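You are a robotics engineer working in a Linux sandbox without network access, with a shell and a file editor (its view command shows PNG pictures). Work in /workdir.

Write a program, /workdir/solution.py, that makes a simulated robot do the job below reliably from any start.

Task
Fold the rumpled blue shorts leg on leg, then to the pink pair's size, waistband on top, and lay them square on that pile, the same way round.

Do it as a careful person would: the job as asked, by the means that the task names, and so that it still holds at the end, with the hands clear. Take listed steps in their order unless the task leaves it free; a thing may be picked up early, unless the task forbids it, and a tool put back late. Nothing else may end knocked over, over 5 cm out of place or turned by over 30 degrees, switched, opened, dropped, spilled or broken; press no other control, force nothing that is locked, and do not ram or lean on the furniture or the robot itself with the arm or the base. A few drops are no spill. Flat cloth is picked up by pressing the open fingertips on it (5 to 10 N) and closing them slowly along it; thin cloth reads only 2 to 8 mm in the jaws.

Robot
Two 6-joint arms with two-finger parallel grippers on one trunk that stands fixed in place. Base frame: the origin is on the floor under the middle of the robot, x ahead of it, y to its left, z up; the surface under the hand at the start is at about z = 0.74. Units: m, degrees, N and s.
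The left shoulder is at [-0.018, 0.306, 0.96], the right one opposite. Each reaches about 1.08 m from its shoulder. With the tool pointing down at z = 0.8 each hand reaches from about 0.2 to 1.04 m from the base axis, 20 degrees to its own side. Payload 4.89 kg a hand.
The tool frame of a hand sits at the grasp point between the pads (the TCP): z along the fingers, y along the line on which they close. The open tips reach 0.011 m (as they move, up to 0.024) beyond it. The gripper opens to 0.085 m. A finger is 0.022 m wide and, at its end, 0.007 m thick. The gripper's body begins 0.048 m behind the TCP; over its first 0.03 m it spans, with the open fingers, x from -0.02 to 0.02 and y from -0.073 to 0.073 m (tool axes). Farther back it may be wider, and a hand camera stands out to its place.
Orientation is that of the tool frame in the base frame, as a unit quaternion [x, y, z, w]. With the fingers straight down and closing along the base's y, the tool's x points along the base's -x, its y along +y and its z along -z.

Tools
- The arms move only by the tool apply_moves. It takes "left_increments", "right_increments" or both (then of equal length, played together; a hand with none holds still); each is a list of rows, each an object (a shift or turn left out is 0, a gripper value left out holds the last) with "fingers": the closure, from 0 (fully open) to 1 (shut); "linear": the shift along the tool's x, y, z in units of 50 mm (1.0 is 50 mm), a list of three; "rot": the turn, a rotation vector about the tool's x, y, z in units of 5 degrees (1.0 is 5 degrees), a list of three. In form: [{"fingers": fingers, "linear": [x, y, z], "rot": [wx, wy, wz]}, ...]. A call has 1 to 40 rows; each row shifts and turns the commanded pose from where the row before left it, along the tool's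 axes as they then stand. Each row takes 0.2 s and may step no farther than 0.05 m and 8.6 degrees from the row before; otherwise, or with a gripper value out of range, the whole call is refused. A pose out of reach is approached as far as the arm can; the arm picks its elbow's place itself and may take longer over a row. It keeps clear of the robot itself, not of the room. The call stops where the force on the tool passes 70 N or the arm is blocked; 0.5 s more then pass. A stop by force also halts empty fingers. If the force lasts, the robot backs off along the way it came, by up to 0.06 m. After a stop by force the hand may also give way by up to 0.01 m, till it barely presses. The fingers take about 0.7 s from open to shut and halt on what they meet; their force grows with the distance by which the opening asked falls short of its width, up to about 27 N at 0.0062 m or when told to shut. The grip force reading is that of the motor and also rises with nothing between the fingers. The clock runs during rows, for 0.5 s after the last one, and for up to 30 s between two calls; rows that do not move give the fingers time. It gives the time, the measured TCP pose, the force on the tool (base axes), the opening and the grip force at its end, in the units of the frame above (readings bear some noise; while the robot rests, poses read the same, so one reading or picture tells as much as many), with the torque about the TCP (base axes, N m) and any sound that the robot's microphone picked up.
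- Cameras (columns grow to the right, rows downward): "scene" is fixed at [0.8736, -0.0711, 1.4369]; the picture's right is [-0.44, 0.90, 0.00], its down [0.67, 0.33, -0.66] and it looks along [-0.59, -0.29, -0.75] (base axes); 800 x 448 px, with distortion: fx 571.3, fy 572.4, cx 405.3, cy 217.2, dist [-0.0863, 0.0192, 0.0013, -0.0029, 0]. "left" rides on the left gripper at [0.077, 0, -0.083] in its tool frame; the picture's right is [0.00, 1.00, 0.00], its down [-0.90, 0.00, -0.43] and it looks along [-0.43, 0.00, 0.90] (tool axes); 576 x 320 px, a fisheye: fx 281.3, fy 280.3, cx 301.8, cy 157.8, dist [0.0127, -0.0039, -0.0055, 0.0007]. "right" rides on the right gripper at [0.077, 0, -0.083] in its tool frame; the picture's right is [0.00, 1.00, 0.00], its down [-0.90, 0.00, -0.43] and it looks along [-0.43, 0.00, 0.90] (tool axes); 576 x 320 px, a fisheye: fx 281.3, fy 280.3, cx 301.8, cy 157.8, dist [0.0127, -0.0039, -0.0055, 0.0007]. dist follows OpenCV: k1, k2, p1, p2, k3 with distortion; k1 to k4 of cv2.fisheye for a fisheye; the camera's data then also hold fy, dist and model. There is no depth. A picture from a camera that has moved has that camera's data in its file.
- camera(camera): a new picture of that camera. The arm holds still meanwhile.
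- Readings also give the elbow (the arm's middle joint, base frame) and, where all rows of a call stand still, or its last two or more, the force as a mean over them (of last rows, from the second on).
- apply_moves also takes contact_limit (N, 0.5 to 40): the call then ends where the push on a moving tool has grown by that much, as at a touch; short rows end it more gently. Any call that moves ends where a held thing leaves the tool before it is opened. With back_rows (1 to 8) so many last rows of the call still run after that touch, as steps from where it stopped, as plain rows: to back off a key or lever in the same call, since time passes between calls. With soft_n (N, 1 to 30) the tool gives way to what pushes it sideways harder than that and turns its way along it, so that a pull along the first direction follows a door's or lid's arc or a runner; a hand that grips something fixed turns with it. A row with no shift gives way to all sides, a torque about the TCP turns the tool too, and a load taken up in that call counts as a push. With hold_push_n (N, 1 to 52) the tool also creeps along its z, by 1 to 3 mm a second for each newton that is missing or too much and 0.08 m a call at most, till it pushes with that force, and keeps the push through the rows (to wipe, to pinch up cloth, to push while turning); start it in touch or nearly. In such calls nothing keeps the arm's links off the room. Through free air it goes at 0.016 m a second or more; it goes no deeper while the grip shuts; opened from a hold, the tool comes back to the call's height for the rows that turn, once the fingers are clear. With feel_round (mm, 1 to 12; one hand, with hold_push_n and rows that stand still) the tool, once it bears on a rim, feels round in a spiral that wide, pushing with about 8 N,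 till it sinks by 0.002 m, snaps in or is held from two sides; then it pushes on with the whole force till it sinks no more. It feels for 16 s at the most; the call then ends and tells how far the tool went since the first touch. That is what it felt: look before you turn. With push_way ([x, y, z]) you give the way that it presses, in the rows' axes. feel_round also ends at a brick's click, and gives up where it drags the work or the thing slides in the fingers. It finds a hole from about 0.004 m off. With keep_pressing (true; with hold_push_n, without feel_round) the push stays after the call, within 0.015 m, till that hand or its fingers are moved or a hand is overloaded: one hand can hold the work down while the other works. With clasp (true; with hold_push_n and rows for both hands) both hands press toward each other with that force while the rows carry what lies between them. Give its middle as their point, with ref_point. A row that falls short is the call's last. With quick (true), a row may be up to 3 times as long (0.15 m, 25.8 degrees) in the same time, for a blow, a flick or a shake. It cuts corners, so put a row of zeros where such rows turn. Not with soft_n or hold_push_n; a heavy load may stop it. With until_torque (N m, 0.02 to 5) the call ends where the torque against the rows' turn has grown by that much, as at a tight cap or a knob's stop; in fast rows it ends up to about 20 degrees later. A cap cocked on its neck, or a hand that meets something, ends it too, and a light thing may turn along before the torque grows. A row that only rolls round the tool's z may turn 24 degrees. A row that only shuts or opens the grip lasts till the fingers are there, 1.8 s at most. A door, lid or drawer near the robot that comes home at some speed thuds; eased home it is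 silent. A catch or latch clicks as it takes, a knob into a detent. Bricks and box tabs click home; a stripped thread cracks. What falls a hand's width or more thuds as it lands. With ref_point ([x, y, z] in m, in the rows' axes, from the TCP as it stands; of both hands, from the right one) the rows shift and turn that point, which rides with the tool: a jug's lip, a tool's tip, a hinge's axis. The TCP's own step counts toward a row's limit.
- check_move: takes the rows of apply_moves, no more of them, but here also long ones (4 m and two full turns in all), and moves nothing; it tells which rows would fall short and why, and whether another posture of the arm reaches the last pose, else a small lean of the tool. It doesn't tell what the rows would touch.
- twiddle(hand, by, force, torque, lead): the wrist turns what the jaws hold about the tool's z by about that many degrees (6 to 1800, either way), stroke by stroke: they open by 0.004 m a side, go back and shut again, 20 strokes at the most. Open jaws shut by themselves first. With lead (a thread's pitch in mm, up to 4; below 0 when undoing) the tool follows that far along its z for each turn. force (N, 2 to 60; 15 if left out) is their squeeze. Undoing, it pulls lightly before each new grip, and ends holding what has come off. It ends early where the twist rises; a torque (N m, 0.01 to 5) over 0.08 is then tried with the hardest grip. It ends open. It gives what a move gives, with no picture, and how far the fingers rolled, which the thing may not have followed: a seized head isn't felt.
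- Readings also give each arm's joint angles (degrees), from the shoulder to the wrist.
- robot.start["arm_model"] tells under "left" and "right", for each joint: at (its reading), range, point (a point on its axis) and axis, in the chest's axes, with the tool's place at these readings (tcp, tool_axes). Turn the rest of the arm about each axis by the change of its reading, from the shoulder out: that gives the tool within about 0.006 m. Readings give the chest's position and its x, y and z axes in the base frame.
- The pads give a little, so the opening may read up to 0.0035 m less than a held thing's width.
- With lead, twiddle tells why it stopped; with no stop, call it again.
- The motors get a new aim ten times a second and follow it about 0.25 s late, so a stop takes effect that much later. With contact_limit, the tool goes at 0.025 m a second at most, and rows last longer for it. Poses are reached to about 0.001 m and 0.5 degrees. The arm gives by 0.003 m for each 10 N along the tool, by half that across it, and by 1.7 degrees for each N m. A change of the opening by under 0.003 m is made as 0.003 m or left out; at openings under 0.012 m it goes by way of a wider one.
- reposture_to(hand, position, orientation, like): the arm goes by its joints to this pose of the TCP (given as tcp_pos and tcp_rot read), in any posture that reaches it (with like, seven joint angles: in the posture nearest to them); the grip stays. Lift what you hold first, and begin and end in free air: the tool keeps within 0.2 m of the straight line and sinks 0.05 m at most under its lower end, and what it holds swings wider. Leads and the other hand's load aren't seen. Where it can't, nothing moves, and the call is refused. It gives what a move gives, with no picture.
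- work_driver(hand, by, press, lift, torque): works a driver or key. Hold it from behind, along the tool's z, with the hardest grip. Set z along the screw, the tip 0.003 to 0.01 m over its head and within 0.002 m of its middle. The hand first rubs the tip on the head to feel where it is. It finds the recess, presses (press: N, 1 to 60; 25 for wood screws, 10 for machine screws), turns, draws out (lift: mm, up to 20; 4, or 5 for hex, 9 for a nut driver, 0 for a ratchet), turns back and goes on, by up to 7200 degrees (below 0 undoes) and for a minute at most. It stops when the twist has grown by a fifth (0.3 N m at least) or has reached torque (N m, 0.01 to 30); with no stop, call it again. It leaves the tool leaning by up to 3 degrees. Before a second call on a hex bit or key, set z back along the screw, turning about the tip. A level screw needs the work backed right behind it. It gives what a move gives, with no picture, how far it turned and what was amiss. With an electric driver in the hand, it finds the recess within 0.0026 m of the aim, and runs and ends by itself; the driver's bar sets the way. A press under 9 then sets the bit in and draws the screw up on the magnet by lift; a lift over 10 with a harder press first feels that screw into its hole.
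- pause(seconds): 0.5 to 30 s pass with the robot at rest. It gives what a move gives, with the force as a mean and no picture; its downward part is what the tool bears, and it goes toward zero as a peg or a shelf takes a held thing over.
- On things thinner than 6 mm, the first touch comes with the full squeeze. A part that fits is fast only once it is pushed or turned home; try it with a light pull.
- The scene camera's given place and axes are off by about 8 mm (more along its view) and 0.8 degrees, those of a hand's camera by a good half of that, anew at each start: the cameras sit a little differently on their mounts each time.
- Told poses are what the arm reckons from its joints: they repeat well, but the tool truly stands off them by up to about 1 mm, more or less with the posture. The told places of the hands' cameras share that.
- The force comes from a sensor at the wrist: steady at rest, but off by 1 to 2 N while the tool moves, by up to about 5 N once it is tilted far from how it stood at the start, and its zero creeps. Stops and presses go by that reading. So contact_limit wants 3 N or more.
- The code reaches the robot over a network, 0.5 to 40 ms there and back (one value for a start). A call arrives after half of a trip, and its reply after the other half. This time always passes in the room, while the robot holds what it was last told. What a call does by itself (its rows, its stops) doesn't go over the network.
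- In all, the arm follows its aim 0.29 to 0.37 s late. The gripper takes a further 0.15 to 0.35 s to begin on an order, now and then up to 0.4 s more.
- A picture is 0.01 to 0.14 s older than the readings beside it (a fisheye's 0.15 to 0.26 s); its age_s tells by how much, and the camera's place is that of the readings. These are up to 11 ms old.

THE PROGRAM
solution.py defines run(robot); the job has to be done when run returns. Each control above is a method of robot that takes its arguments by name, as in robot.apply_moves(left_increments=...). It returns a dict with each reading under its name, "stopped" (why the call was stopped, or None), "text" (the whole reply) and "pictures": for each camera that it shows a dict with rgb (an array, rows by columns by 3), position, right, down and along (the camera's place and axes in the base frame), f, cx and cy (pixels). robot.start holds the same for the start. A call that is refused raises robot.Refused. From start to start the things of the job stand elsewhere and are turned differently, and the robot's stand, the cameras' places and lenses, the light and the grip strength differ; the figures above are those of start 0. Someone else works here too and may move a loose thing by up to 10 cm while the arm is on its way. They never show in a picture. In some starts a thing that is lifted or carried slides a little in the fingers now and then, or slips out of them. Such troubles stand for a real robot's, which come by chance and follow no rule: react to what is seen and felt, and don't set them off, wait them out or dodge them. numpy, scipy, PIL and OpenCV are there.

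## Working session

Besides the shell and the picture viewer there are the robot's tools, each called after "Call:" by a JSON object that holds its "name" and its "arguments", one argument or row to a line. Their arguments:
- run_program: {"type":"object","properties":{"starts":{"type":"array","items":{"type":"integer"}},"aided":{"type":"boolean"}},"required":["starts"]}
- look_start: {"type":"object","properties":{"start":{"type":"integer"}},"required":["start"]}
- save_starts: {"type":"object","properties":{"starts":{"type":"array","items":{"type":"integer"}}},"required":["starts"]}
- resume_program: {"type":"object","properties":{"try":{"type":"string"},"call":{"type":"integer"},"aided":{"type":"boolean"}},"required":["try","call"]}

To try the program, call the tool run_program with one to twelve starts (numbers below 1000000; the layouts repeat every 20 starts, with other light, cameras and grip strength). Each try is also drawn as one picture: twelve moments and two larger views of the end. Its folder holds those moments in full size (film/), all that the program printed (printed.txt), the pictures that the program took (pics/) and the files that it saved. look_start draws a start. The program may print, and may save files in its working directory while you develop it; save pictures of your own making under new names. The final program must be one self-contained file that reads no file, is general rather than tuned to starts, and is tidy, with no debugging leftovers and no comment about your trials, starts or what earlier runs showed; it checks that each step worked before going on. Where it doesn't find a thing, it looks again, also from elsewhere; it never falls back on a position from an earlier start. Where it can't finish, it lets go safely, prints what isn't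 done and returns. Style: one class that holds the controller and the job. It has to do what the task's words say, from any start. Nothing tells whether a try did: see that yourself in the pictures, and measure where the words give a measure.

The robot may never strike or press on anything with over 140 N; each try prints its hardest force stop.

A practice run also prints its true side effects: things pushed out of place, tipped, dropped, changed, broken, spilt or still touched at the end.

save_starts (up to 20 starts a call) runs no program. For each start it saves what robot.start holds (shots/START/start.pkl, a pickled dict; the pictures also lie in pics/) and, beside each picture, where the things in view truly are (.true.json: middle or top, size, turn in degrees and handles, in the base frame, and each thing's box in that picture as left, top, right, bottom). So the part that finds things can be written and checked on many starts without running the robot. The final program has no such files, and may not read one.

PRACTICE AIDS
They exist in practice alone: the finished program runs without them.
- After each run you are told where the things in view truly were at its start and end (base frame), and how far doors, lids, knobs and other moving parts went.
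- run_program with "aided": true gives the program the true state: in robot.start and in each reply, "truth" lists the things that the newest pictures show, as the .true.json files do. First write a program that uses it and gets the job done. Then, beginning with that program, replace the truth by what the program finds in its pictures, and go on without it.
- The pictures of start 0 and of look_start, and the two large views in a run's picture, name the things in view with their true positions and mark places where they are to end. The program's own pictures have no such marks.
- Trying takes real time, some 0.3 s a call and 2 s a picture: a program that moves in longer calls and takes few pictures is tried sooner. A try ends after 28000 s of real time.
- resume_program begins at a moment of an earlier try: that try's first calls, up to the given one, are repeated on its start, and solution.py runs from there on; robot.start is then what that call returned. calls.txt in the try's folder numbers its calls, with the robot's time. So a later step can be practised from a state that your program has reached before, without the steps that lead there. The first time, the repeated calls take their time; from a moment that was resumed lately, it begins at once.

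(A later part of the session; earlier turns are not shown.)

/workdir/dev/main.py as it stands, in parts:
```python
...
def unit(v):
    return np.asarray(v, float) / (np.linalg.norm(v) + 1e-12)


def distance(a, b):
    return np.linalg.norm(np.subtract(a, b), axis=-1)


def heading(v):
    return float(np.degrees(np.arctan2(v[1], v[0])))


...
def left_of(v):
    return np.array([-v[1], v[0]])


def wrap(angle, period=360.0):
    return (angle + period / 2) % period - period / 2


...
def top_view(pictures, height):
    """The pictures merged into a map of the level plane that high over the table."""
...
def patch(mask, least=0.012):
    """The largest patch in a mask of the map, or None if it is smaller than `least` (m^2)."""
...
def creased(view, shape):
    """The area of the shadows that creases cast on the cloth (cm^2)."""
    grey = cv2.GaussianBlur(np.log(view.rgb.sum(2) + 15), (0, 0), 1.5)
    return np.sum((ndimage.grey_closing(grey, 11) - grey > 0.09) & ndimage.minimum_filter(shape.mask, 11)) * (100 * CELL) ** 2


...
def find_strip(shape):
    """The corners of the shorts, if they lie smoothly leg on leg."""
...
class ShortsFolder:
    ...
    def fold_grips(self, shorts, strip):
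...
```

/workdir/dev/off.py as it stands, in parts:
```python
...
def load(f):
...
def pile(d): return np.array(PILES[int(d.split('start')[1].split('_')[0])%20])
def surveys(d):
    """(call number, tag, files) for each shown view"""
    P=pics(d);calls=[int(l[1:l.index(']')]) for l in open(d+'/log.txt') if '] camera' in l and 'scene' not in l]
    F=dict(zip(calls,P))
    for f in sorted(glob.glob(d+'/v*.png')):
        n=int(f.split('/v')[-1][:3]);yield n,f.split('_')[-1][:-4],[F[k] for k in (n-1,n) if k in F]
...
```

```bash
cd /workdir && cat dev/spy.py dev/t_all.py && cat dev/fake.py && cat dev/off.py && cat dev/rows.py && ls dev
```

```text
# ======== development only
import time as _t, traceback as _tb
class Spy:
    def __init__(s,robot):
        s.r=robot;s.start=robot.start;s.Refused=robot.Refused;s.n=0;s.t0=_t.time();s.f=open('log.txt','w',buffering=1);s.truth=None;s.things={};s.t=0
        s.tr(robot.start);global SPY;SPY=s
    def tr(s,st):
        for o in st.get('truth') or []:
            s.things[o['name']]=o
            if o['name']=='blue shorts':
                s.truth=o;print('    T',o.get('own_corners'),o.get('neck'),o.get('lies_open'),'top',o.get('top_z'),o.get('corners'),file=s.f)
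    def __getattr__(s,name):
        def call(**k):
            st=getattr(s.r,name)(**k);s.n+=1;s.t=st.get('time',s.t)
            o={a:(len(b) if a.endswith('ments') else b) for a,b in k.items() if b is not False}
            o=' '.join(f"{a.replace('_increments','')}={b}" for a,b in o.items())
            extra=[l[:200] for l in st['text'].split('\n') if any(w in l for w in('reach','stopped','sound','short','slip','clear','heard','meet')) and not l.startswith('tru')]
            if name=='camera': print(f'[{s.n}] camera {o}',file=s.f)
            else: print(f"[{s.n} t={s.t:.0f} r={_t.time()-s.t0:.0f}] {o}",*[f"| {h[0]} {np.round(st[h+'_tcp_pos'],3).tolist()} F{st[h+'_ft_force']} w{st[h+'_grip_width']*1000:.1f} g{st[h+'_grip_force']:.0f}" for h in HANDS if h+'_increments' in k],*['!!'+e for e in extra],file=s.f)
            s.tr(st);return st
        return call
def note(*a): print('  #',*a,file=SPY.f)
_tv=top_view
def top_view(p,h):
    global VIEW;VIEW=_tv(p,h);return VIEW
def show(job,tag,shape=None,pts=(),lines=(),box=None):
    v=VIEW;im=np.clip(v.rgb*(170/max(np.percentile(v.rgb[...,1][v.seen],85),1)),0,255).astype(np.uint8)[::-1,::-1,::-1].copy()
    H,W=im.shape[:2];px=lambda p:(int(round(W-1-(p[1]-GRID[0,0,1])/CELL)),int(round(H-1-(p[0]-GRID[0,0,0])/CELL)))
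    if shape:
        for p in shape.outline[::4]: im[px(p)[::-1]]=(255,255,255)
    for l in lines: cv2.polylines(im,[np.array([px(p) for p in l])],True,(0,255,255),1)
    t=SPY.truth
    if t and 'own_corners' in t:
        for n,p in zip(['H','H','W','W','n'],t['own_corners']+[t['neck']]): cv2.circle(im,px(p),2,(0,0,255),-1);cv2.putText(im,n,px(p),0,.4,(0,0,255),1)
    for p in pts: cv2.circle(im,px(p),4,(0,255,0),1)
    c,r=box or (job.middle,.37);a,b=px(c+r);n=int(2*r/CELL)
    im=np.pad(im,((200,200),(200,200),(0,0)))[b+200:b+200+n,a+200:a+200+n].copy()
    cv2.putText(im,f'{SPY.n} {tag}',(3,n-5),0,.45,(0,255,255),1)
    cv2.imwrite(f'v{SPY.n:03d}_{tag.split()[0]}.png',im)
STARTS= [(0.5545, -0.0814), (0.5577, 0.0542), (0.5438, 0.1358), (0.56, 0.0202), (0.5437, 0.1365), (0.4737, 0.0186), (0.5667, 0.3462), (0.537, 0.1614), (0.6899, 0.2535), (0.6615, 0.2617), (0.5109, 0.2304), (0.5601, 0.0247), (0.5593, 0.254), (0.649, 0.2517), (0.5972, 0.0573), (0.6639, 0.2889), (0.4735, -0.0262), (0.5506, 0.105), (0.5186, 0.2129), (0.5595, -0.0428)]
def snap(j):
    j.robot.camera(camera='scene')
def layout(robot): return int(np.argmin(distance(STARTS,robot.start['left_tcp_pos'][:2])))
def loop(j,robot,first=None,steep=28,limit=330,steps=9):
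    for k in range(steps):
        try:
            s=j.survey();w=find_waistband(s);st=find_strip(s);cs=corners(s)
            isstrip=np.abs(st.flaws).max()<1
            what='strip' if isstrip else 'flat' if w and lies_flat(s,w) else 'waist' if w else 'heap'
            note('STATE',k,what,'t',robot.t,'area %.3f'%s.area,'strip',st.flaws.round(1),'corners',[int(a) for _,a in cs],'waist',w and (round(distance(*w.ends),3),round(distance(w.middle,w.crotch),3),round(w.depth,3)))
            show(j,what+' %.3f'%s.area,s,[p for p,_ in cs],[[st.waist_in,st.waist_out,st.hem_out,st.hem_in]] if isstrip else [[*w.ends,w.crotch]] if w else [])
            if robot.t>limit: break
            if k==0 and first: first(s,cs)
            elif isstrip:
                j.fold_onto_pile(s,st)
                v=top_view(j.look({'right':j.pile.centre+[0,.07]},{'right':0.},.5),.04)
                b=patch(v.blue);p=find_pile(b);note('END',(p.centre-j.home).round(3),p.size.round(3),round(heading(p.up),1),'t',robot.t)
                show(j,'end',b,box=(j.home,.22));break
            elif what=='flat' and abs(heading(w.down))<50: j.fold_legs(w,28.,steep)
            elif w: j.lay_flat(w)
            else: j.open_out(s)
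        except Setback as e:
            note('SETBACK',e);j.recover()
def run(robot):
    robot=Spy(robot);j=ShortsFolder(robot);L=layout(robot)
    try:
        j.get_bearings()
        c=np.array(robot.things['folded pink shorts']['centre'][:2]);r=j.room
        note('pile',(j.pile.centre-c).round(4),j.pile.size.round(3),round(heading(j.pile.up),1),'room',np.round([r.near-c[0],r.back-c[0],r.side-c[1],r.left-c[1]],3))
        note({h:(m*1000).round(1).tolist() for h,m in j.errors.items()})
        def B(s,cs):
            ps=[min((p for p,_ in cs),key=lambda p:p@d) for d in ([1,.35],[.4,-1])]
            j.spread(j.plan_pair([(p+.018*inward(s,p),heading(inward(s,p))+90) for p in ps])[0],.66,2.5,.02)
        def C(s,cs): j.shake_out(s,min((p for p,_ in cs),key=lambda p:p@[1,.35]))
        loop(j,robot,[None,B,C][L%3],[28,45][L%2])
    except Exception: note(_tb.format_exc())
"""dry run: kinematic fake robot to catch exceptions"""
import sys,pickle,json,os;sys.path.insert(0,'/workdir');sys.path.insert(0,'/workdir/dev');os.makedirs('/tmp/fk',exist_ok=True);os.chdir('/tmp/fk')
import numpy as np,solution as S,cv2
from off import PILES
from scipy.spatial.transform import Rotation as Rot
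HEAP=[(.33,-.12),(.3,.06),(.1,.15),(.08,.08),(0,0),(.1,-.07)]
FLAT=[(0,-.185),(.29,-.28),(.47,-.29),(.47,-.05),(.29,0),(.47,.05),(.47,.29),(.29,.28),(0,.185)]
OPEN=[(.45-x,y) for x,y in FLAT]
STRIP=np.array([(0,0),(-.29,0),(-.47,-.05),(-.47,-.28),(-.29,-.275),(0,-.185)])@np.array([[.94,-.34],[.34,.94]])+[.55,-.1]
PACK=np.array([(.135,.155),(-.135,.155),(-.135,-.12),(.07,-.145),(.07,-.05),(.135,-.03)])
class Fake:
    class Refused(Exception): pass
    def __init__(s,i):
        s.start=pickle.load(open(f'/workdir/shots/{i}/start.pkl','rb'));s.st=dict(s.start);s.st['text']='';s.st['stopped']=None
        s.P=np.array(PILES[i]);s.Q=s.P.copy();s.start['truth']=[dict(name='folded pink shorts',centre=[*s.P,0]),dict(name='blue shorts',own_corners=[[.5,0,.74]]*4,neck=[.5,0,.74],top_z=.8)]
        s.M=np.array([max(s.P[0]-.15,.32),s.P[1]+.5]);s.k=0;s.held=False
    def pause(s,seconds): return s.st
    def apply_moves(s,**k):
        for h in S.HANDS:
            p=np.array(s.st[h+'_tcp_pos']);R=Rot.from_quat(s.st[h+'_tcp_rot']);p0=p
            for r in k.get(h+'_increments',[]):
                m=3 if k.get('quick') else 1
                assert np.linalg.norm(r.get('linear',0))<=m and np.linalg.norm(r.get('rot',0))<=1.72*m
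                p=p+R.apply(r.get('linear',[0,0,0]))*.05;R=R*Rot.from_rotvec(np.array(r.get('rot',[0,0,0]))*5,degrees=True)
                if 'fingers' in r: assert 0<=r['fingers']<=1;s.st[h+'_grip_width']=max(.085*(1-r['fingers']),.004)
            if k.get('hold_push_n',0)>12: s.Q=s.Q+(p-p0)[:2]
            s.st[h+'_tcp_pos']=p.tolist();s.st[h+'_tcp_rot']=R.as_quat().tolist();s.st[h+'_grip_force']=20;s.st[h+'_ft_force']=[0,0,5*(p[2]<.78)]
        held=any(s.st[h+'_grip_width']<.01 for h in S.HANDS);s.k+=s.held and not held;s.held=held
        s.st['time']+=.5+.2*max(len(k.get(h+'_increments',[])) for h in S.HANDS)
        return s.st
    def camera(s,camera):
        if camera=='scene': return s.st
        p=np.array(s.st[camera+'_tcp_pos']);R=Rot.from_quat(s.st[camera+'_tcp_rot']).as_matrix()
        pic=dict(s.start['pictures'][camera],position=p+R@[.077,0,-.083],right=R[:,1],down=R@[-.9,0,-.43],along=R@[-.43,0,.9])
        q=S.SimpleNamespace(**pic,axes=np.column_stack([pic['right'],pic['down'],pic['along']]));im=np.full((320,576,3),150,np.uint8)
        def poly(P,z,c):
            P=np.array(P);P=np.concatenate([np.linspace(a,b,20) for a,b in zip(P,np.roll(P,-1,0))])
            cv2.fillPoly(im,[S.project(q,np.c_[P,[z]*len(P)])[0].round().astype(np.int32)],c)
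        poly(s.P+[(-.21,-.19),(.48,-.19),(.48,.87),(-.21,.87)],.74,(200,165,120));poly(s.Q+PACK,.77,(180,125,145))
        if s.k<4: poly(s.M+[HEAP,OPEN,FLAT,STRIP][s.k],.745,(70,110,160))
        else: poly(s.Q+PACK,.78,(70,110,160))
        return dict(s.st,pictures={camera:dict(pic,rgb=im)})
for i in sys.argv[1:]:
    S.run(Fake(int(i)));print(i,*[l[:200] for l in open('log.txt') if not l.startswith('[')])
"""offline: load run pictures as main.py picture objects"""
import sys,json,glob,re,ast,cv2,numpy as np
sys.path.insert(0,'/workdir/dev')
import main as M
from types import SimpleNamespace as NS
from scipy.spatial.transform import Rotation as Rot
def mounts(d):
    for l in open(d+'/log.txt'):
        if l.startswith("  # {'left'"): return {h:np.array(v)/1000 for h,v in ast.literal_eval(l[4:]).items()}
    return {h:np.zeros(7) for h in M.HANDS}
def load(f):
    p=NS(**json.load(open(f[:-4]+'.json')));p.rgb=cv2.imread(f)[:,:,::-1].copy()
    m=mounts(f.split('/pics')[0])['left' if 'left' in f else 'right']
    told=np.column_stack([p.right,p.down,p.along])
    C=np.array([[0,-.9,-.43],[1,0,0],[0,-.43,.9]]);C/=np.linalg.norm(C,axis=0)
    R=told@C.T;tip=np.array(p.position)-R@M.CAMERA
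    _,_,z,w=Rot.from_matrix(R*[-1,1,-1]).as_quat()
    pose=np.array([*tip,2*M.heading((w,z)),*M.unit(R[:2,2])*np.degrees(np.arccos(min(-R[2,2],1)))])
    p.axes=told;p.position=np.array(p.position);p.free=M.past_fingers(p,pose)
    return M.trued(p,np.r_[m,0][:7])
def pics(d): return [f for f in sorted(glob.glob(d+'/pics/*.png')) if 'scene' not in f and '/000_' not in f]
def crop(a,c,r):
    i=((np.array(c)-M.GRID[0,0])/M.CELL).round().astype(int);n=int(r/M.CELL)
    a=np.pad(a,[(300,300),(300,300)]+[(0,0)]*(a.ndim-2))
    return a[i[0]+300-n:i[0]+300+n,i[1]+300-n:i[1]+300+n][::-1,::-1]
PILES={0:(.522,-.766),1:(.422,-.566),4:(.422,-.566),17:(.422,-.566),2:(.472,-.566),3:(.522,-.666),5:(.572,-.716),6:(.422,-.366),7:(.622,-.466),8:(.622,-.466),9:(.572,-.416),10:(.572,-.416),11:(.572,-.666),12:(.522,-.466),15:(.522,-.466),13:(.472,-.416),14:(.422,-.616),16:(.422,-.666),18:(.722,-.466),19:(.472,-.666)}
def pile(d): return np.array(PILES[int(d.split('start')[1].split('_')[0])%20])
def surveys(d):
    """(call number, tag, files) for each shown view"""
    P=pics(d);calls=[int(l[1:l.index(']')]) for l in open(d+'/log.txt') if '] camera' in l and 'scene' not in l]
    F=dict(zip(calls,P))
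    for f in sorted(glob.glob(d+'/v*.png')):
        n=int(f.split('/v')[-1][:3]);yield n,f.split('_')[-1][:-4],[F[k] for k in (n-1,n) if k in F]
def truths(d):
    T={};n=0
    for l in open(d+'/log.txt'):
        if l.startswith('['): n=int(re.match(r'\[(\d+)',l)[1])
        if l.startswith('    T'):
            m=re.match(r'    T (\[\[.*?\]\]) (\[.*?\]) (\S+) top (\S+)',l);T[n]=(np.array(eval(m[1])+[eval(m[2])]),float(m[4]))
    return T
import cv2,glob,sys,numpy as np,os
n=sys.argv[1];sz=int(os.environ.get('SZ',190));pat=os.environ.get('PAT','v*');cols=int(os.environ.get('COLS',0))
ds=[f'runs/{n}_start{s}' for s in sys.argv[2:]] or sorted(glob.glob(f'runs/{n}_*'),key=lambda d:int(d.split('start')[1]))
rows=[]
for d in ds:
    r=[cv2.resize(cv2.imread(f),(sz,sz),interpolation=cv2.INTER_AREA if sz<300 else cv2.INTER_CUBIC) for f in sorted(sum([glob.glob(d+f'/{p}.png') for p in pat.split(',')],[]))]
    for i in (r if cols else r[:1]): cv2.putText(i,d.split('start')[1],(3,16),0,.55,(0,0,255),2)
    if r: rows.append(r)
if cols: a=sum(rows,[]);rows=[a[i:i+cols] for i in range(0,len(a),cols)]
rows=[np.hstack(r) for r in rows];W=max(r.shape[1] for r in rows)
cv2.imwrite(os.environ.get('OUT','dev/m1.png'),np.vstack([np.pad(r,((0,0),(0,W-r.shape[1]),(0,0))) for r in rows]))
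core.py
dbg.py
e1.py
e10.py
e2.py
e3.py
e4.py
e5.py
e6.py
e7.py
e8.py
e9.py
fake.py
geo.py
holds.py
j1.py
j2.py
j3.py
j4.py
kin.py
last.py
lib.py
m1.png
m2.png
main.py
mont.py
o.png
off.py
resume_tail.py
rows.py
spy.py
t1.py
t_all.py
t_bear.py
t_force.py
t_lay.py
v.py
```

```bash
cd /workdir; ls runs | tr '\n' ' ' | cut -c1-2500; cat dev/holds.py
```

```text
002_start9 003_start0 003_start18 003_start6 003_start9 004_start0 004_start18 004_start4 004_start6 004_start7 004_start9 005_start0 006_start18 007_start0 008_start0 009_start0 010_start0 010_start1 010_start11 010_start18 010_start2 010_start3 010_start4 010_start5 010_start6 010_start7 010_start8 010_start9 011_start2 012_start2 013_start1 013_start12 013_start2 013_start7 013_start8 013_start9 014_start2 015_start2 016_start2 017_start2 018_start2 019_start2 020_start2 021_start2 022_start2 023_start0 023_start3 023_start5 024_start0 024_start13 024_start16 024_start18 024_start2 024_start5 024_start6 024_start7 025_start0 025_start1 025_start13 025_start14 025_start16 025_start18 025_start2 025_start3 025_start5 025_start6 025_start7 025_start8 026_start20 026_start21 026_start22 026_start23 026_start25 026_start26 026_start27 026_start29 026_start32 026_start33 026_start36 026_start38 027_start33 028_start33 029_start33 
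import glob,sys,re,numpy as np
for d in sorted(glob.glob(f'runs/{sys.argv[1]}_*'),key=lambda d:int(d.split('start')[1])):
    out=[];cur=None
    for l in open(d+'/log.txt'):
        if 'seconds=' in l: cur=[];out.append(cur)
        m=re.findall(r'\| [lr] \[([^\]]*)\] F\[([^\]]*)\] w([\d.]+) g(\d+)',l)
        if len(m)==2 and cur is not None and all(float(k[2])<20 for k in m):
            p=[np.array(eval(k[0])) for k in m];F=[np.array(eval(k[1])) for k in m];u=(p[0]-p[1])/np.linalg.norm(p[0]-p[1])
            cur.append((float(m[0][2]),float(m[1][2]),np.linalg.norm(p[0]-p[1]),(F[1]-F[0])@u/2,p[0][2]))
    r=[]
    for h in out:
        if h: t=[k for k in h if k[4]>1.0] or h;r.append(f"| w{h[0][0]},{h[0][1]}>{h[-1][0]},{h[-1][1]} s{t[-1][2]:.3f} T{t[-1][3]:.0f}/{h[-1][3]:.0f}")
    if r: print(d[14:],*r)
```

```bash
cd /workdir && SZ=370 PAT='v*strip,v*end' COLS=4 python3 dev/rows.py 025
```

```text
(no output)
```

View /workdir/dev/m1.png

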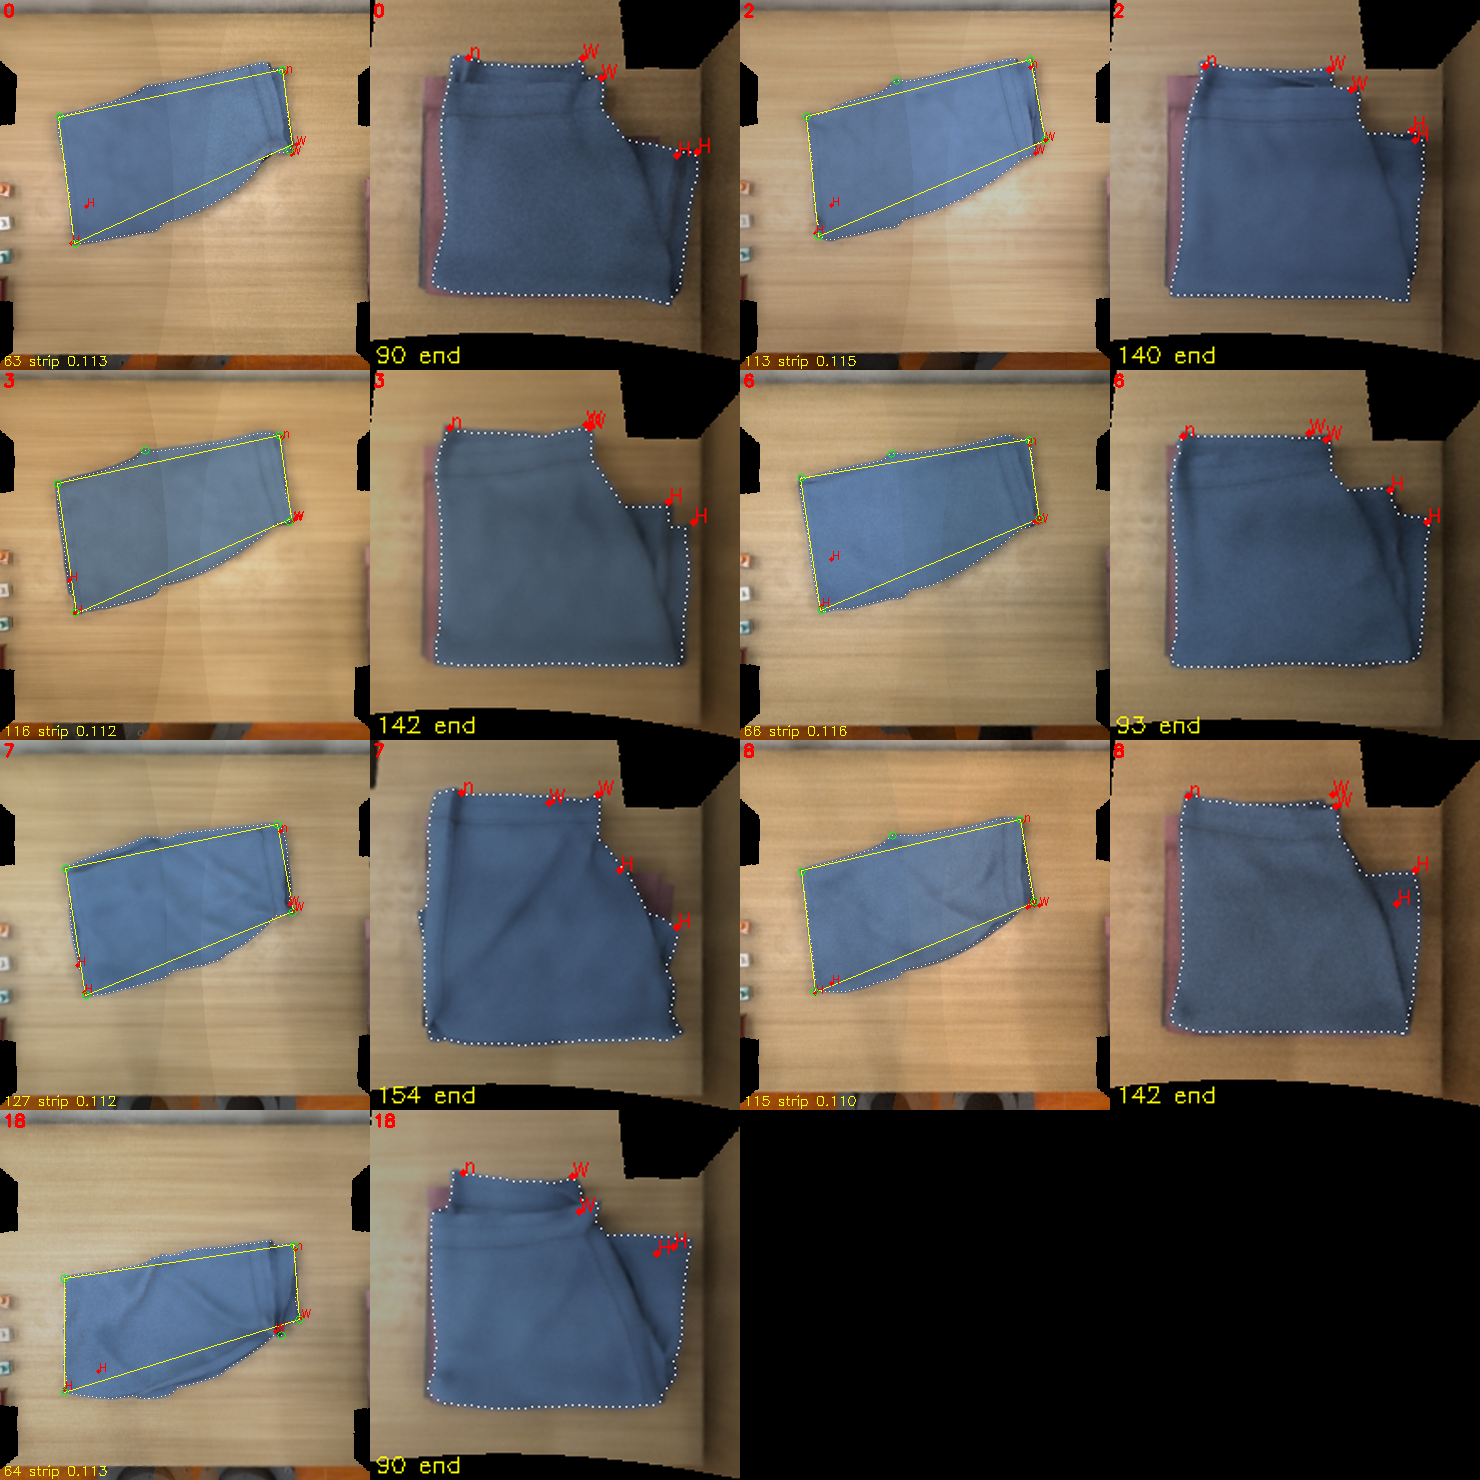

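View /workdir/start0/pics/000_scene.png

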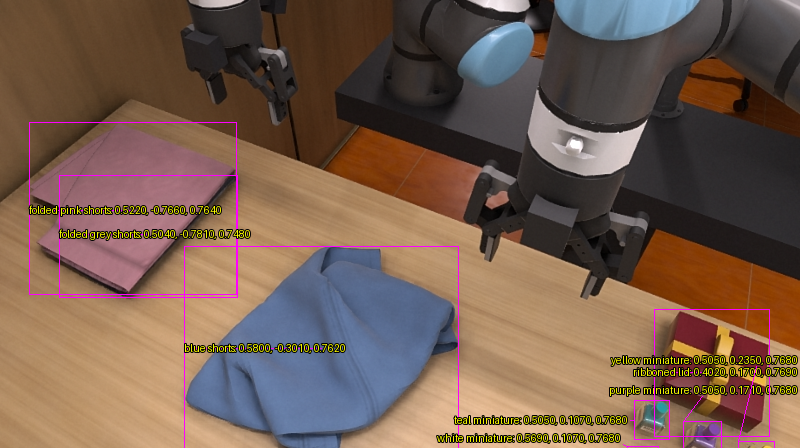

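```bash
cd /workdir && cat > /tmp/cal.py <<'E'
import sys;sys.path.insert(0,'/workdir/dev')
from off import *
import numpy as np,re
np.set_printoptions(precision=3,suppress=True,linewidth=200)
for s in (0,2,3,6,7,8,18):
    d=f'runs/025_start{s}';S=list(surveys(d));P=pile(d)
    n,tag,F=[k for k in S if k[1]=='strip'][-1]
    v=M.top_view([load(f) for f in F],.008);sh=M.patch(v.blue);st=M.find_strip(sh)
    g=M.ShortsFolder.fold_grips(None,sh,st);a,b=g['left'][0],g['right'][0];out=M.unit(b-a);down=-M.left_of(out)
    u=(sh.outline-(a+b)/2)@out;w=(sh.outline-(a+b)/2)@down
    L=open(d+'/log.txt').read().split('\n')
    T=[l for l in L if l.startswith('    T')][-1];C=np.array(eval(T[T.index('top'):].split(' ',2)[2]))[:,:2]
    hold=[l for l in L if len(re.findall(r' w(\d+\.\d)',l))==2 and all(float(x)<20 for x in re.findall(r' w(\d+\.\d)',l))][-1]
    n2,_,F2=S[-1];v2=M.top_view([load(F2[-1])],.04);b2=M.patch(v2.blue)
    print(s,'skew %.1f'%M.wrap(M.heading(out)-M.heading(st.waist_out-st.waist_in)),'vs inner %.1f'%M.wrap(M.heading(down)-M.heading(st.hem_in-st.waist_in)),'u',np.array([u.min(),u.max(),np.ptp(u)]),'v',np.array([w.min(),w.max()]),'span %.3f'%M.distance(a,b),'creases %.0f %.0f'%(M.creased(v,sh),M.creased(v2,b2)))
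    print('    truth c',C.mean(0)-P,'size',np.array([M.distance(C[0],C[1]),M.distance(C[1],C[2])]),'ang %.1f'%M.wrap(M.heading(C[1]-C[0]),90),'seen x',np.array([b2.outline[:,0].min(),b2.outline[:,0].max()])-P[0],'y',np.array([b2.outline[:,1].min(),b2.outline[:,1].max()])-P[1])
E
python3 /tmp/cal.py; grep -n "hold_push_n=7" -B1 runs/026_start20/log.txt | head -20 | cut -c1-220
```

```text
0 skew 1.7 vs inner -2.8 u [-0.148  0.151  0.299] v [-0.268  0.201] span 0.206 creases 8 30
    truth c [-0.013 -0.005] size [0.27 0.29] ang -4.7 seen x [-0.14   0.154] y [-0.16   0.154]
2 skew -0.0 vs inner -3.8 u [-0.14   0.151  0.291] v [-0.271  0.217] span 0.205 creases 8 22
    truth c [-0.015  0.003] size [0.272 0.278] ang -7.0 seen x [-0.136  0.146] y [-0.146  0.154]
3 skew -0.5 vs inner -4.5 u [-0.142  0.167  0.309] v [-0.27   0.192] span 0.203 creases 0 21
    truth c [-0.017 -0.004] size [0.315 0.277] ang -21.4 seen x [-0.134  0.146] y [-0.15  0.15]
6 skew 0.9 vs inner -0.9 u [-0.141  0.153  0.294] v [-0.272  0.2  ] span 0.208 creases 7 39
    truth c [-0.017  0.006] size [0.307 0.259] ang -16.8 seen x [-0.134  0.142] y [-0.15   0.156]
7 skew -1.3 vs inner -2.4 u [-0.143  0.154  0.297] v [-0.279  0.173] span 0.214 creases 19 28
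    truth c [0.014 0.032] size [0.293 0.289] ang -1.0 seen x [-0.144  0.16 ] y [-0.14  0.17]
8 skew -0.8 vs inner -4.4 u [-0.14   0.155  0.295] v [-0.27   0.193] span 0.198 creases 5 21
    truth c [-0.006  0.004] size [0.275 0.273] ang -1.7 seen x [-0.13   0.154] y [-0.138  0.156]
18 skew 1.9 vs inner -1.1 u [-0.141  0.144  0.285] v [-0.27   0.224] span 0.201 creases 26 39
    truth c [-0.012  0.006] size [0.283 0.275] ang -17.3 seen x [-0.136  0.146] y [-0.152  0.16 ]
```

```bash
cd /workdir && tail -48 runs/025_start3/log.txt | cut -c1-230; python3 -c "
import json;print(json.dumps([o for o in json.load(open('shots/0/pics/000_scene.true.json')) if 'shorts' in o['name']]) if isinstance(json.load(open('shots/0/pics/000_scene.true.json')),list) else open('shots/0/pics/000_scene.true.json').read()[:1500])"
```

```text
    T [[0.588, 0.084, 0.741], [0.523, 0.074, 0.747], [0.71, -0.366, 0.761], [0.708, -0.364, 0.746]] [0.873, -0.343, 0.754] 0.48 top 0.772 [[0.879, -0.342, 0.761], [0.786, 0.11, 0.742], [0.519, 0.069, 0.758], [0.701, -0.363, 0.753]
[120 t=250 r=1226] right=9 quick=True | r [0.515, -0.612, 0.875] F[0.9, -0.1, 0.6] w84.7 g0
    T [[0.588, 0.084, 0.741], [0.523, 0.074, 0.747], [0.71, -0.366, 0.761], [0.708, -0.364, 0.746]] [0.873, -0.343, 0.754] 0.48 top 0.772 [[0.879, -0.342, 0.761], [0.786, 0.11, 0.742], [0.519, 0.069, 0.758], [0.701, -0.363, 0.753]
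[121 t=252 r=1227] right=5 | r [0.516, -0.613, 0.783] F[0.6, 0.0, 0.3] w84.7 g0
    T [[0.588, 0.084, 0.741], [0.523, 0.074, 0.747], [0.71, -0.366, 0.761], [0.708, -0.364, 0.746]] [0.873, -0.343, 0.754] 0.48 top 0.772 [[0.879, -0.342, 0.761], [0.786, 0.11, 0.742], [0.519, 0.069, 0.758], [0.701, -0.363, 0.753]
[122 t=254 r=1230] right=5 hold_push_n=16 | r [0.517, -0.613, 0.78] F[-1.0, 4.4, 16.0] w86.1 g3
    T [[0.588, 0.084, 0.741], [0.523, 0.074, 0.747], [0.71, -0.366, 0.761], [0.708, -0.364, 0.746]] [0.873, -0.343, 0.754] 0.48 top 0.772 [[0.879, -0.342, 0.761], [0.786, 0.11, 0.742], [0.519, 0.069, 0.758], [0.701, -0.363, 0.753]
[123 t=257 r=1234] right=12 hold_push_n=16 | r [0.517, -0.449, 0.78] F[0.3, -9.9, 14.6] w86.4 g5
    T [[0.588, 0.084, 0.741], [0.523, 0.074, 0.747], [0.71, -0.366, 0.761], [0.708, -0.364, 0.746]] [0.873, -0.343, 0.754] 0.48 top 0.772 [[0.879, -0.342, 0.761], [0.786, 0.11, 0.742], [0.519, 0.069, 0.758], [0.701, -0.363, 0.753]
[124 t=258 r=1235] right=3 | r [0.516, -0.445, 0.874] F[0.3, 0.1, -0.5] w84.7 g0
    T [[0.588, 0.084, 0.741], [0.523, 0.074, 0.747], [0.71, -0.366, 0.761], [0.708, -0.364, 0.746]] [0.873, -0.343, 0.754] 0.48 top 0.772 [[0.879, -0.342, 0.761], [0.786, 0.11, 0.742], [0.519, 0.069, 0.758], [0.701, -0.363, 0.753]
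[125 t=260 r=1237] right=9 quick=True | r [0.574, -0.428, 1.139] F[0.8, -0.1, 0.1] w84.7 g0
    T [[0.588, 0.084, 0.741], [0.523, 0.074, 0.747], [0.71, -0.366, 0.761], [0.708, -0.364, 0.746]] [0.873, -0.343, 0.754] 0.48 top 0.772 [[0.879, -0.342, 0.761], [0.786, 0.11, 0.742], [0.519, 0.069, 0.758], [0.701, -0.363, 0.753]
[126 t=261 r=1237] seconds=0.5
    T [[0.588, 0.084, 0.741], [0.523, 0.074, 0.747], [0.71, -0.366, 0.761], [0.708, -0.364, 0.746]] [0.873, -0.343, 0.754] 0.48 top 0.772 [[0.879, -0.342, 0.761], [0.786, 0.11, 0.742], [0.519, 0.069, 0.758], [0.701, -0.363, 0.753]
[127] camera camera=right
    T [[0.588, 0.084, 0.741], [0.523, 0.074, 0.747], [0.71, -0.366, 0.761], [0.708, -0.364, 0.746]] [0.873, -0.343, 0.754] 0.48 top 0.772 [[0.879, -0.342, 0.761], [0.786, 0.11, 0.742], [0.519, 0.069, 0.758], [0.701, -0.363, 0.753]
[128 t=264 r=1239] left=8 right=8 quick=True | l [0.812, -0.076, 0.861] F[0.5, 0.4, 0.2] w65.3 g0 | r [0.607, -0.104, 0.862] F[0.5, 1.0, 0.7] w64.7 g0
    T [[0.588, 0.084, 0.741], [0.523, 0.074, 0.747], [0.71, -0.366, 0.761], [0.708, -0.364, 0.746]] [0.873, -0.343, 0.754] 0.48 top 0.772 [[0.879, -0.342, 0.761], [0.786, 0.11, 0.742], [0.519, 0.069, 0.758], [0.701, -0.363, 0.753]
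[129 t=265 r=1245] left=5 right=5 | l [0.814, -0.076, 0.763] F[-0.9, 1.1, 5.6] w65.5 g2 | r [0.609, -0.103, 0.763] F[0.7, 0.3, 4.7] w64.7 g0
    T [[0.587, 0.084, 0.741], [0.523, 0.073, 0.747], [0.71, -0.366, 0.761], [0.708, -0.364, 0.746]] [0.873, -0.343, 0.754] 0.48 top 0.771 [[0.879, -0.342, 0.761], [0.786, 0.111, 0.742], [0.519, 0.069, 0.758], [0.701, -0.363, 0.753
[130 t=281 r=1352] left=18 right=18 | l [0.813, -0.076, 0.786] F[-0.6, 0.3, -1.0] w8.1 g39 | r [0.608, -0.103, 0.788] F[1.2, 0.6, -0.6] w6.7 g15
    T [[0.583, 0.064, 0.741], [0.529, 0.046, 0.749], [0.707, -0.343, 0.763], [0.706, -0.344, 0.746]] [0.87, -0.321, 0.755] 0.43 top 0.793 [[0.875, -0.319, 0.764], [0.791, 0.09, 0.744], [0.529, 0.046, 0.749], [0.7, -0.343, 0.753]]
[131 t=288 r=1394] left=30 right=30 | l [0.69, -0.379, 1.083] F[-1.0, -9.9, -2.1] w6.1 g31 | r [0.7, -0.601, 1.09] F[-0.4, 10.0, 0.3] w6.7 g15
    T [[0.704, -0.624, 0.888], [0.663, -0.658, 0.906], [0.756, -0.526, 0.825], [0.702, -0.529, 0.806]] [0.739, -0.395, 0.815] 0.09 top 1.092 [[0.693, -0.652, 1.064], [0.748, -0.389, 0.868], [0.69, -0.357, 1.068], [0.652, -0.657, 0
[132 t=292 r=1421] left=18 right=18 | l [0.418, -0.39, 0.814] F[2.7, -8.0, 2.6] w6.1 g32 | r [0.417, -0.606, 0.811] F[2.7, 8.4, 2.8] w7.2 g17
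    T [[0.585, -0.631, 0.793], [0.563, -0.659, 0.786], [0.67, -0.538, 0.794], [0.676, -0.533, 0.767]] [0.672, -0.371, 0.783] 0.28 top 0.814 [[0.583, -0.64, 0.78], [0.673, -0.368, 0.792], [0.415, -0.362, 0.801], [0.411, -0.658, 0.7
[133 t=295 r=1435] left=1 right=1 | l [0.419, -0.392, 0.816] F[-0.2, 0.2, 0.1] w49.9 g0 | r [0.417, -0.605, 0.811] F[0.1, 0.2, 0.2] w49.6 g0
    T [[0.586, -0.632, 0.791], [0.563, -0.66, 0.785], [0.671, -0.538, 0.793], [0.677, -0.532, 0.766]] [0.672, -0.371, 0.783] 0.3 top 0.806 [[0.583, -0.64, 0.779], [0.673, -0.368, 0.791], [0.399, -0.362, 0.8], [0.398, -0.653, 0.792
[134 t=296 r=1440] left=3 right=3 | l [0.418, -0.39, 0.909] F[-0.1, 0.4, -0.9] w49.9 g0 | r [0.417, -0.606, 0.91] F[-0.4, -0.4, 0.9] w49.6 g0
    T [[0.586, -0.632, 0.791], [0.563, -0.66, 0.785], [0.671, -0.538, 0.793], [0.677, -0.532, 0.766]] [0.672, -0.371, 0.783] 0.3 top 0.803 [[0.583, -0.64, 0.778], [0.673, -0.368, 0.791], [0.397, -0.362, 0.797], [0.398, -0.653, 0.7
[135 t=300 r=1442] left=14 quick=True | l [0.451, 0.302, 1.163] F[-0.4, 0.3, -0.8] w84.7 g0
    T [[0.586, -0.632, 0.791], [0.563, -0.66, 0.785], [0.671, -0.538, 0.793], [0.677, -0.532, 0.766]] [0.672, -0.371, 0.783] 0.3 top 0.803 [[0.583, -0.64, 0.778], [0.673, -0.368, 0.791], [0.397, -0.362, 0.797], [0.398, -0.653, 0.7
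[136 t=303 r=1444] right=15 quick=True | r [0.512, -0.291, 0.88] F[1.2, 0.5, -0.2] w85.3 g0
    T [[0.586, -0.632, 0.791], [0.563, -0.66, 0.785], [0.671, -0.538, 0.793], [0.677, -0.532, 0.766]] [0.672, -0.371, 0.783] 0.3 top 0.803 [[0.583, -0.64, 0.778], [0.673, -0.368, 0.791], [0.397, -0.362, 0.797], [0.398, -0.653, 0.7
[137 t=305 r=1445] right=4 | r [0.511, -0.291, 0.762] F[0.6, 0.0, -0.1] w85.3 g0
    T [[0.586, -0.632, 0.791], [0.563, -0.66, 0.785], [0.671, -0.538, 0.793], [0.677, -0.532, 0.766]] [0.672, -0.371, 0.783] 0.3 top 0.803 [[0.583, -0.64, 0.778], [0.673, -0.368, 0.791], [0.397, -0.362, 0.797], [0.398, -0.653, 0.7
[138 t=309 r=1459] right=17 | r [0.51, -0.486, 0.762] F[0.8, 3.8, -0.2] w85.3 g0
    T [[0.581, -0.792, 0.79], [0.558, -0.821, 0.778], [0.669, -0.698, 0.792], [0.674, -0.693, 0.765]] [0.671, -0.532, 0.783] 0.31 top 0.803 [[0.558, -0.821, 0.778], [0.673, -0.528, 0.791], [0.396, -0.52, 0.796], [0.392, -0.81, 0.7
[139 t=310 r=1460] right=5 | r [0.509, -0.438, 0.91] F[0.1, -0.1, -0.2] w85.3 g0
    T [[0.581, -0.792, 0.79], [0.558, -0.821, 0.778], [0.669, -0.698, 0.792], [0.674, -0.693, 0.765]] [0.671, -0.532, 0.783] 0.31 top 0.803 [[0.558, -0.821, 0.778], [0.673, -0.528, 0.791], [0.396, -0.52, 0.796], [0.392, -0.81, 0.7
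[140 t=313 r=1461] right=9 quick=True | r [0.572, -0.586, 1.14] F[0.7, 0.5, 0.3] w85.3 g0
    T [[0.581, -0.792, 0.79], [0.558, -0.821, 0.778], [0.669, -0.698, 0.792], [0.674, -0.693, 0.765]] [0.671, -0.532, 0.783] 0.31 top 0.803 [[0.558, -0.821, 0.778], [0.673, -0.528, 0.791], [0.396, -0.52, 0.796], [0.392, -0.81, 0.7
[141 t=314 r=1462] seconds=0.5
    T [[0.581, -0.792, 0.79], [0.558, -0.821, 0.778], [0.669, -0.698, 0.792], [0.674, -0.693, 0.765]] [0.671, -0.532, 0.783] 0.31 top 0.803 [[0.558, -0.821, 0.778], [0.673, -0.528, 0.791], [0.396, -0.52, 0.796], [0.392, -0.81, 0.7
[142] camera camera=right
    T [[0.581, -0.792, 0.79], [0.558, -0.821, 0.778], [0.669, -0.698, 0.792], [0.674, -0.693, 0.765]] [0.671, -0.532, 0.783] 0.31 top 0.803 [[0.558, -0.821, 0.778], [0.673, -0.528, 0.791], [0.396, -0.52, 0.796], [0.392, -0.81, 0.7
  # END [ 0.009 -0.009] [0.28 0.3 ] -0.0 t 313.9
{"time_s": 0.0, "things": [{"name": "blue shorts", "centre": [0.58, -0.301, 0.762], "corners": [[0.721, -0.25, 0.748], [0.512, -0.154, 0.754], [0.439, -0.373, 0.743], [0.74, -0.435, 0.747]], "top_z": 0.816, "own_corners": [[0.577, -0.32, 0.741], [0.613, -0.212, 0.741], [0.501, -0.314, 0.778], [0.668, -0.246, 0.741]], "lies_open": 0.28, "neck": [0.614, -0.246, 0.741], "box": [184, 246, 458, 453]}, {"name": "white miniature", "centre": [0.569, 0.107, 0.768], "size": [0.029, 0.029, 0.056], "yaw": -84.0, "tilt": 0, "foot_top_z": [0.74, 0.796], "box": [627, 446, 658, 456]}, {"name": "teal miniature", "centre": [0.505, 0.107, 0.768], "size": [0.029, 0.029, 0.056], "yaw": -86.0, "tilt": 0, "foot_top_z": [0.74, 0.796], "box": [634, 400, 669, 439]}, {"name": "orange miniature", "centre": [0.633, 0.107, 0.768], "size": [0.029, 0.029, 0.056], "yaw": -95.0, "tilt": 0, "foot_top_z": [0.74, 0.796]}, {"name": "folded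 pink shorts", "centre": [0.522, -0.766, 0.764], "size": [0.317, 0.278, 0.016], "yaw": -89.0, "tilt": 0, "foot_top_z": [0.756, 0.772], "box": [29, 122, 236, 294]}, {"name": "red miniature", "centre": [0.569, 0.171, 0.768], "size": [0.029, 0.029, 0.056], "yaw": -89.0, "tilt": 0, "foot_top_z": [0.74, 0.796]}, {"name": "purple miniature", "centre": [0.505, 0.171, 0.768], "size": [0.029, 0.029, 0.056], "yaw": -91.0, "tilt": 0, "foot_top_z": [0.74, 0.796], "box": [683, 421, 721, 455]}, {"name": "folded grey shorts", "centre": [0.504, -0.781, 0.748], "size": [0.317, 0.278, 0.016], "ya
```

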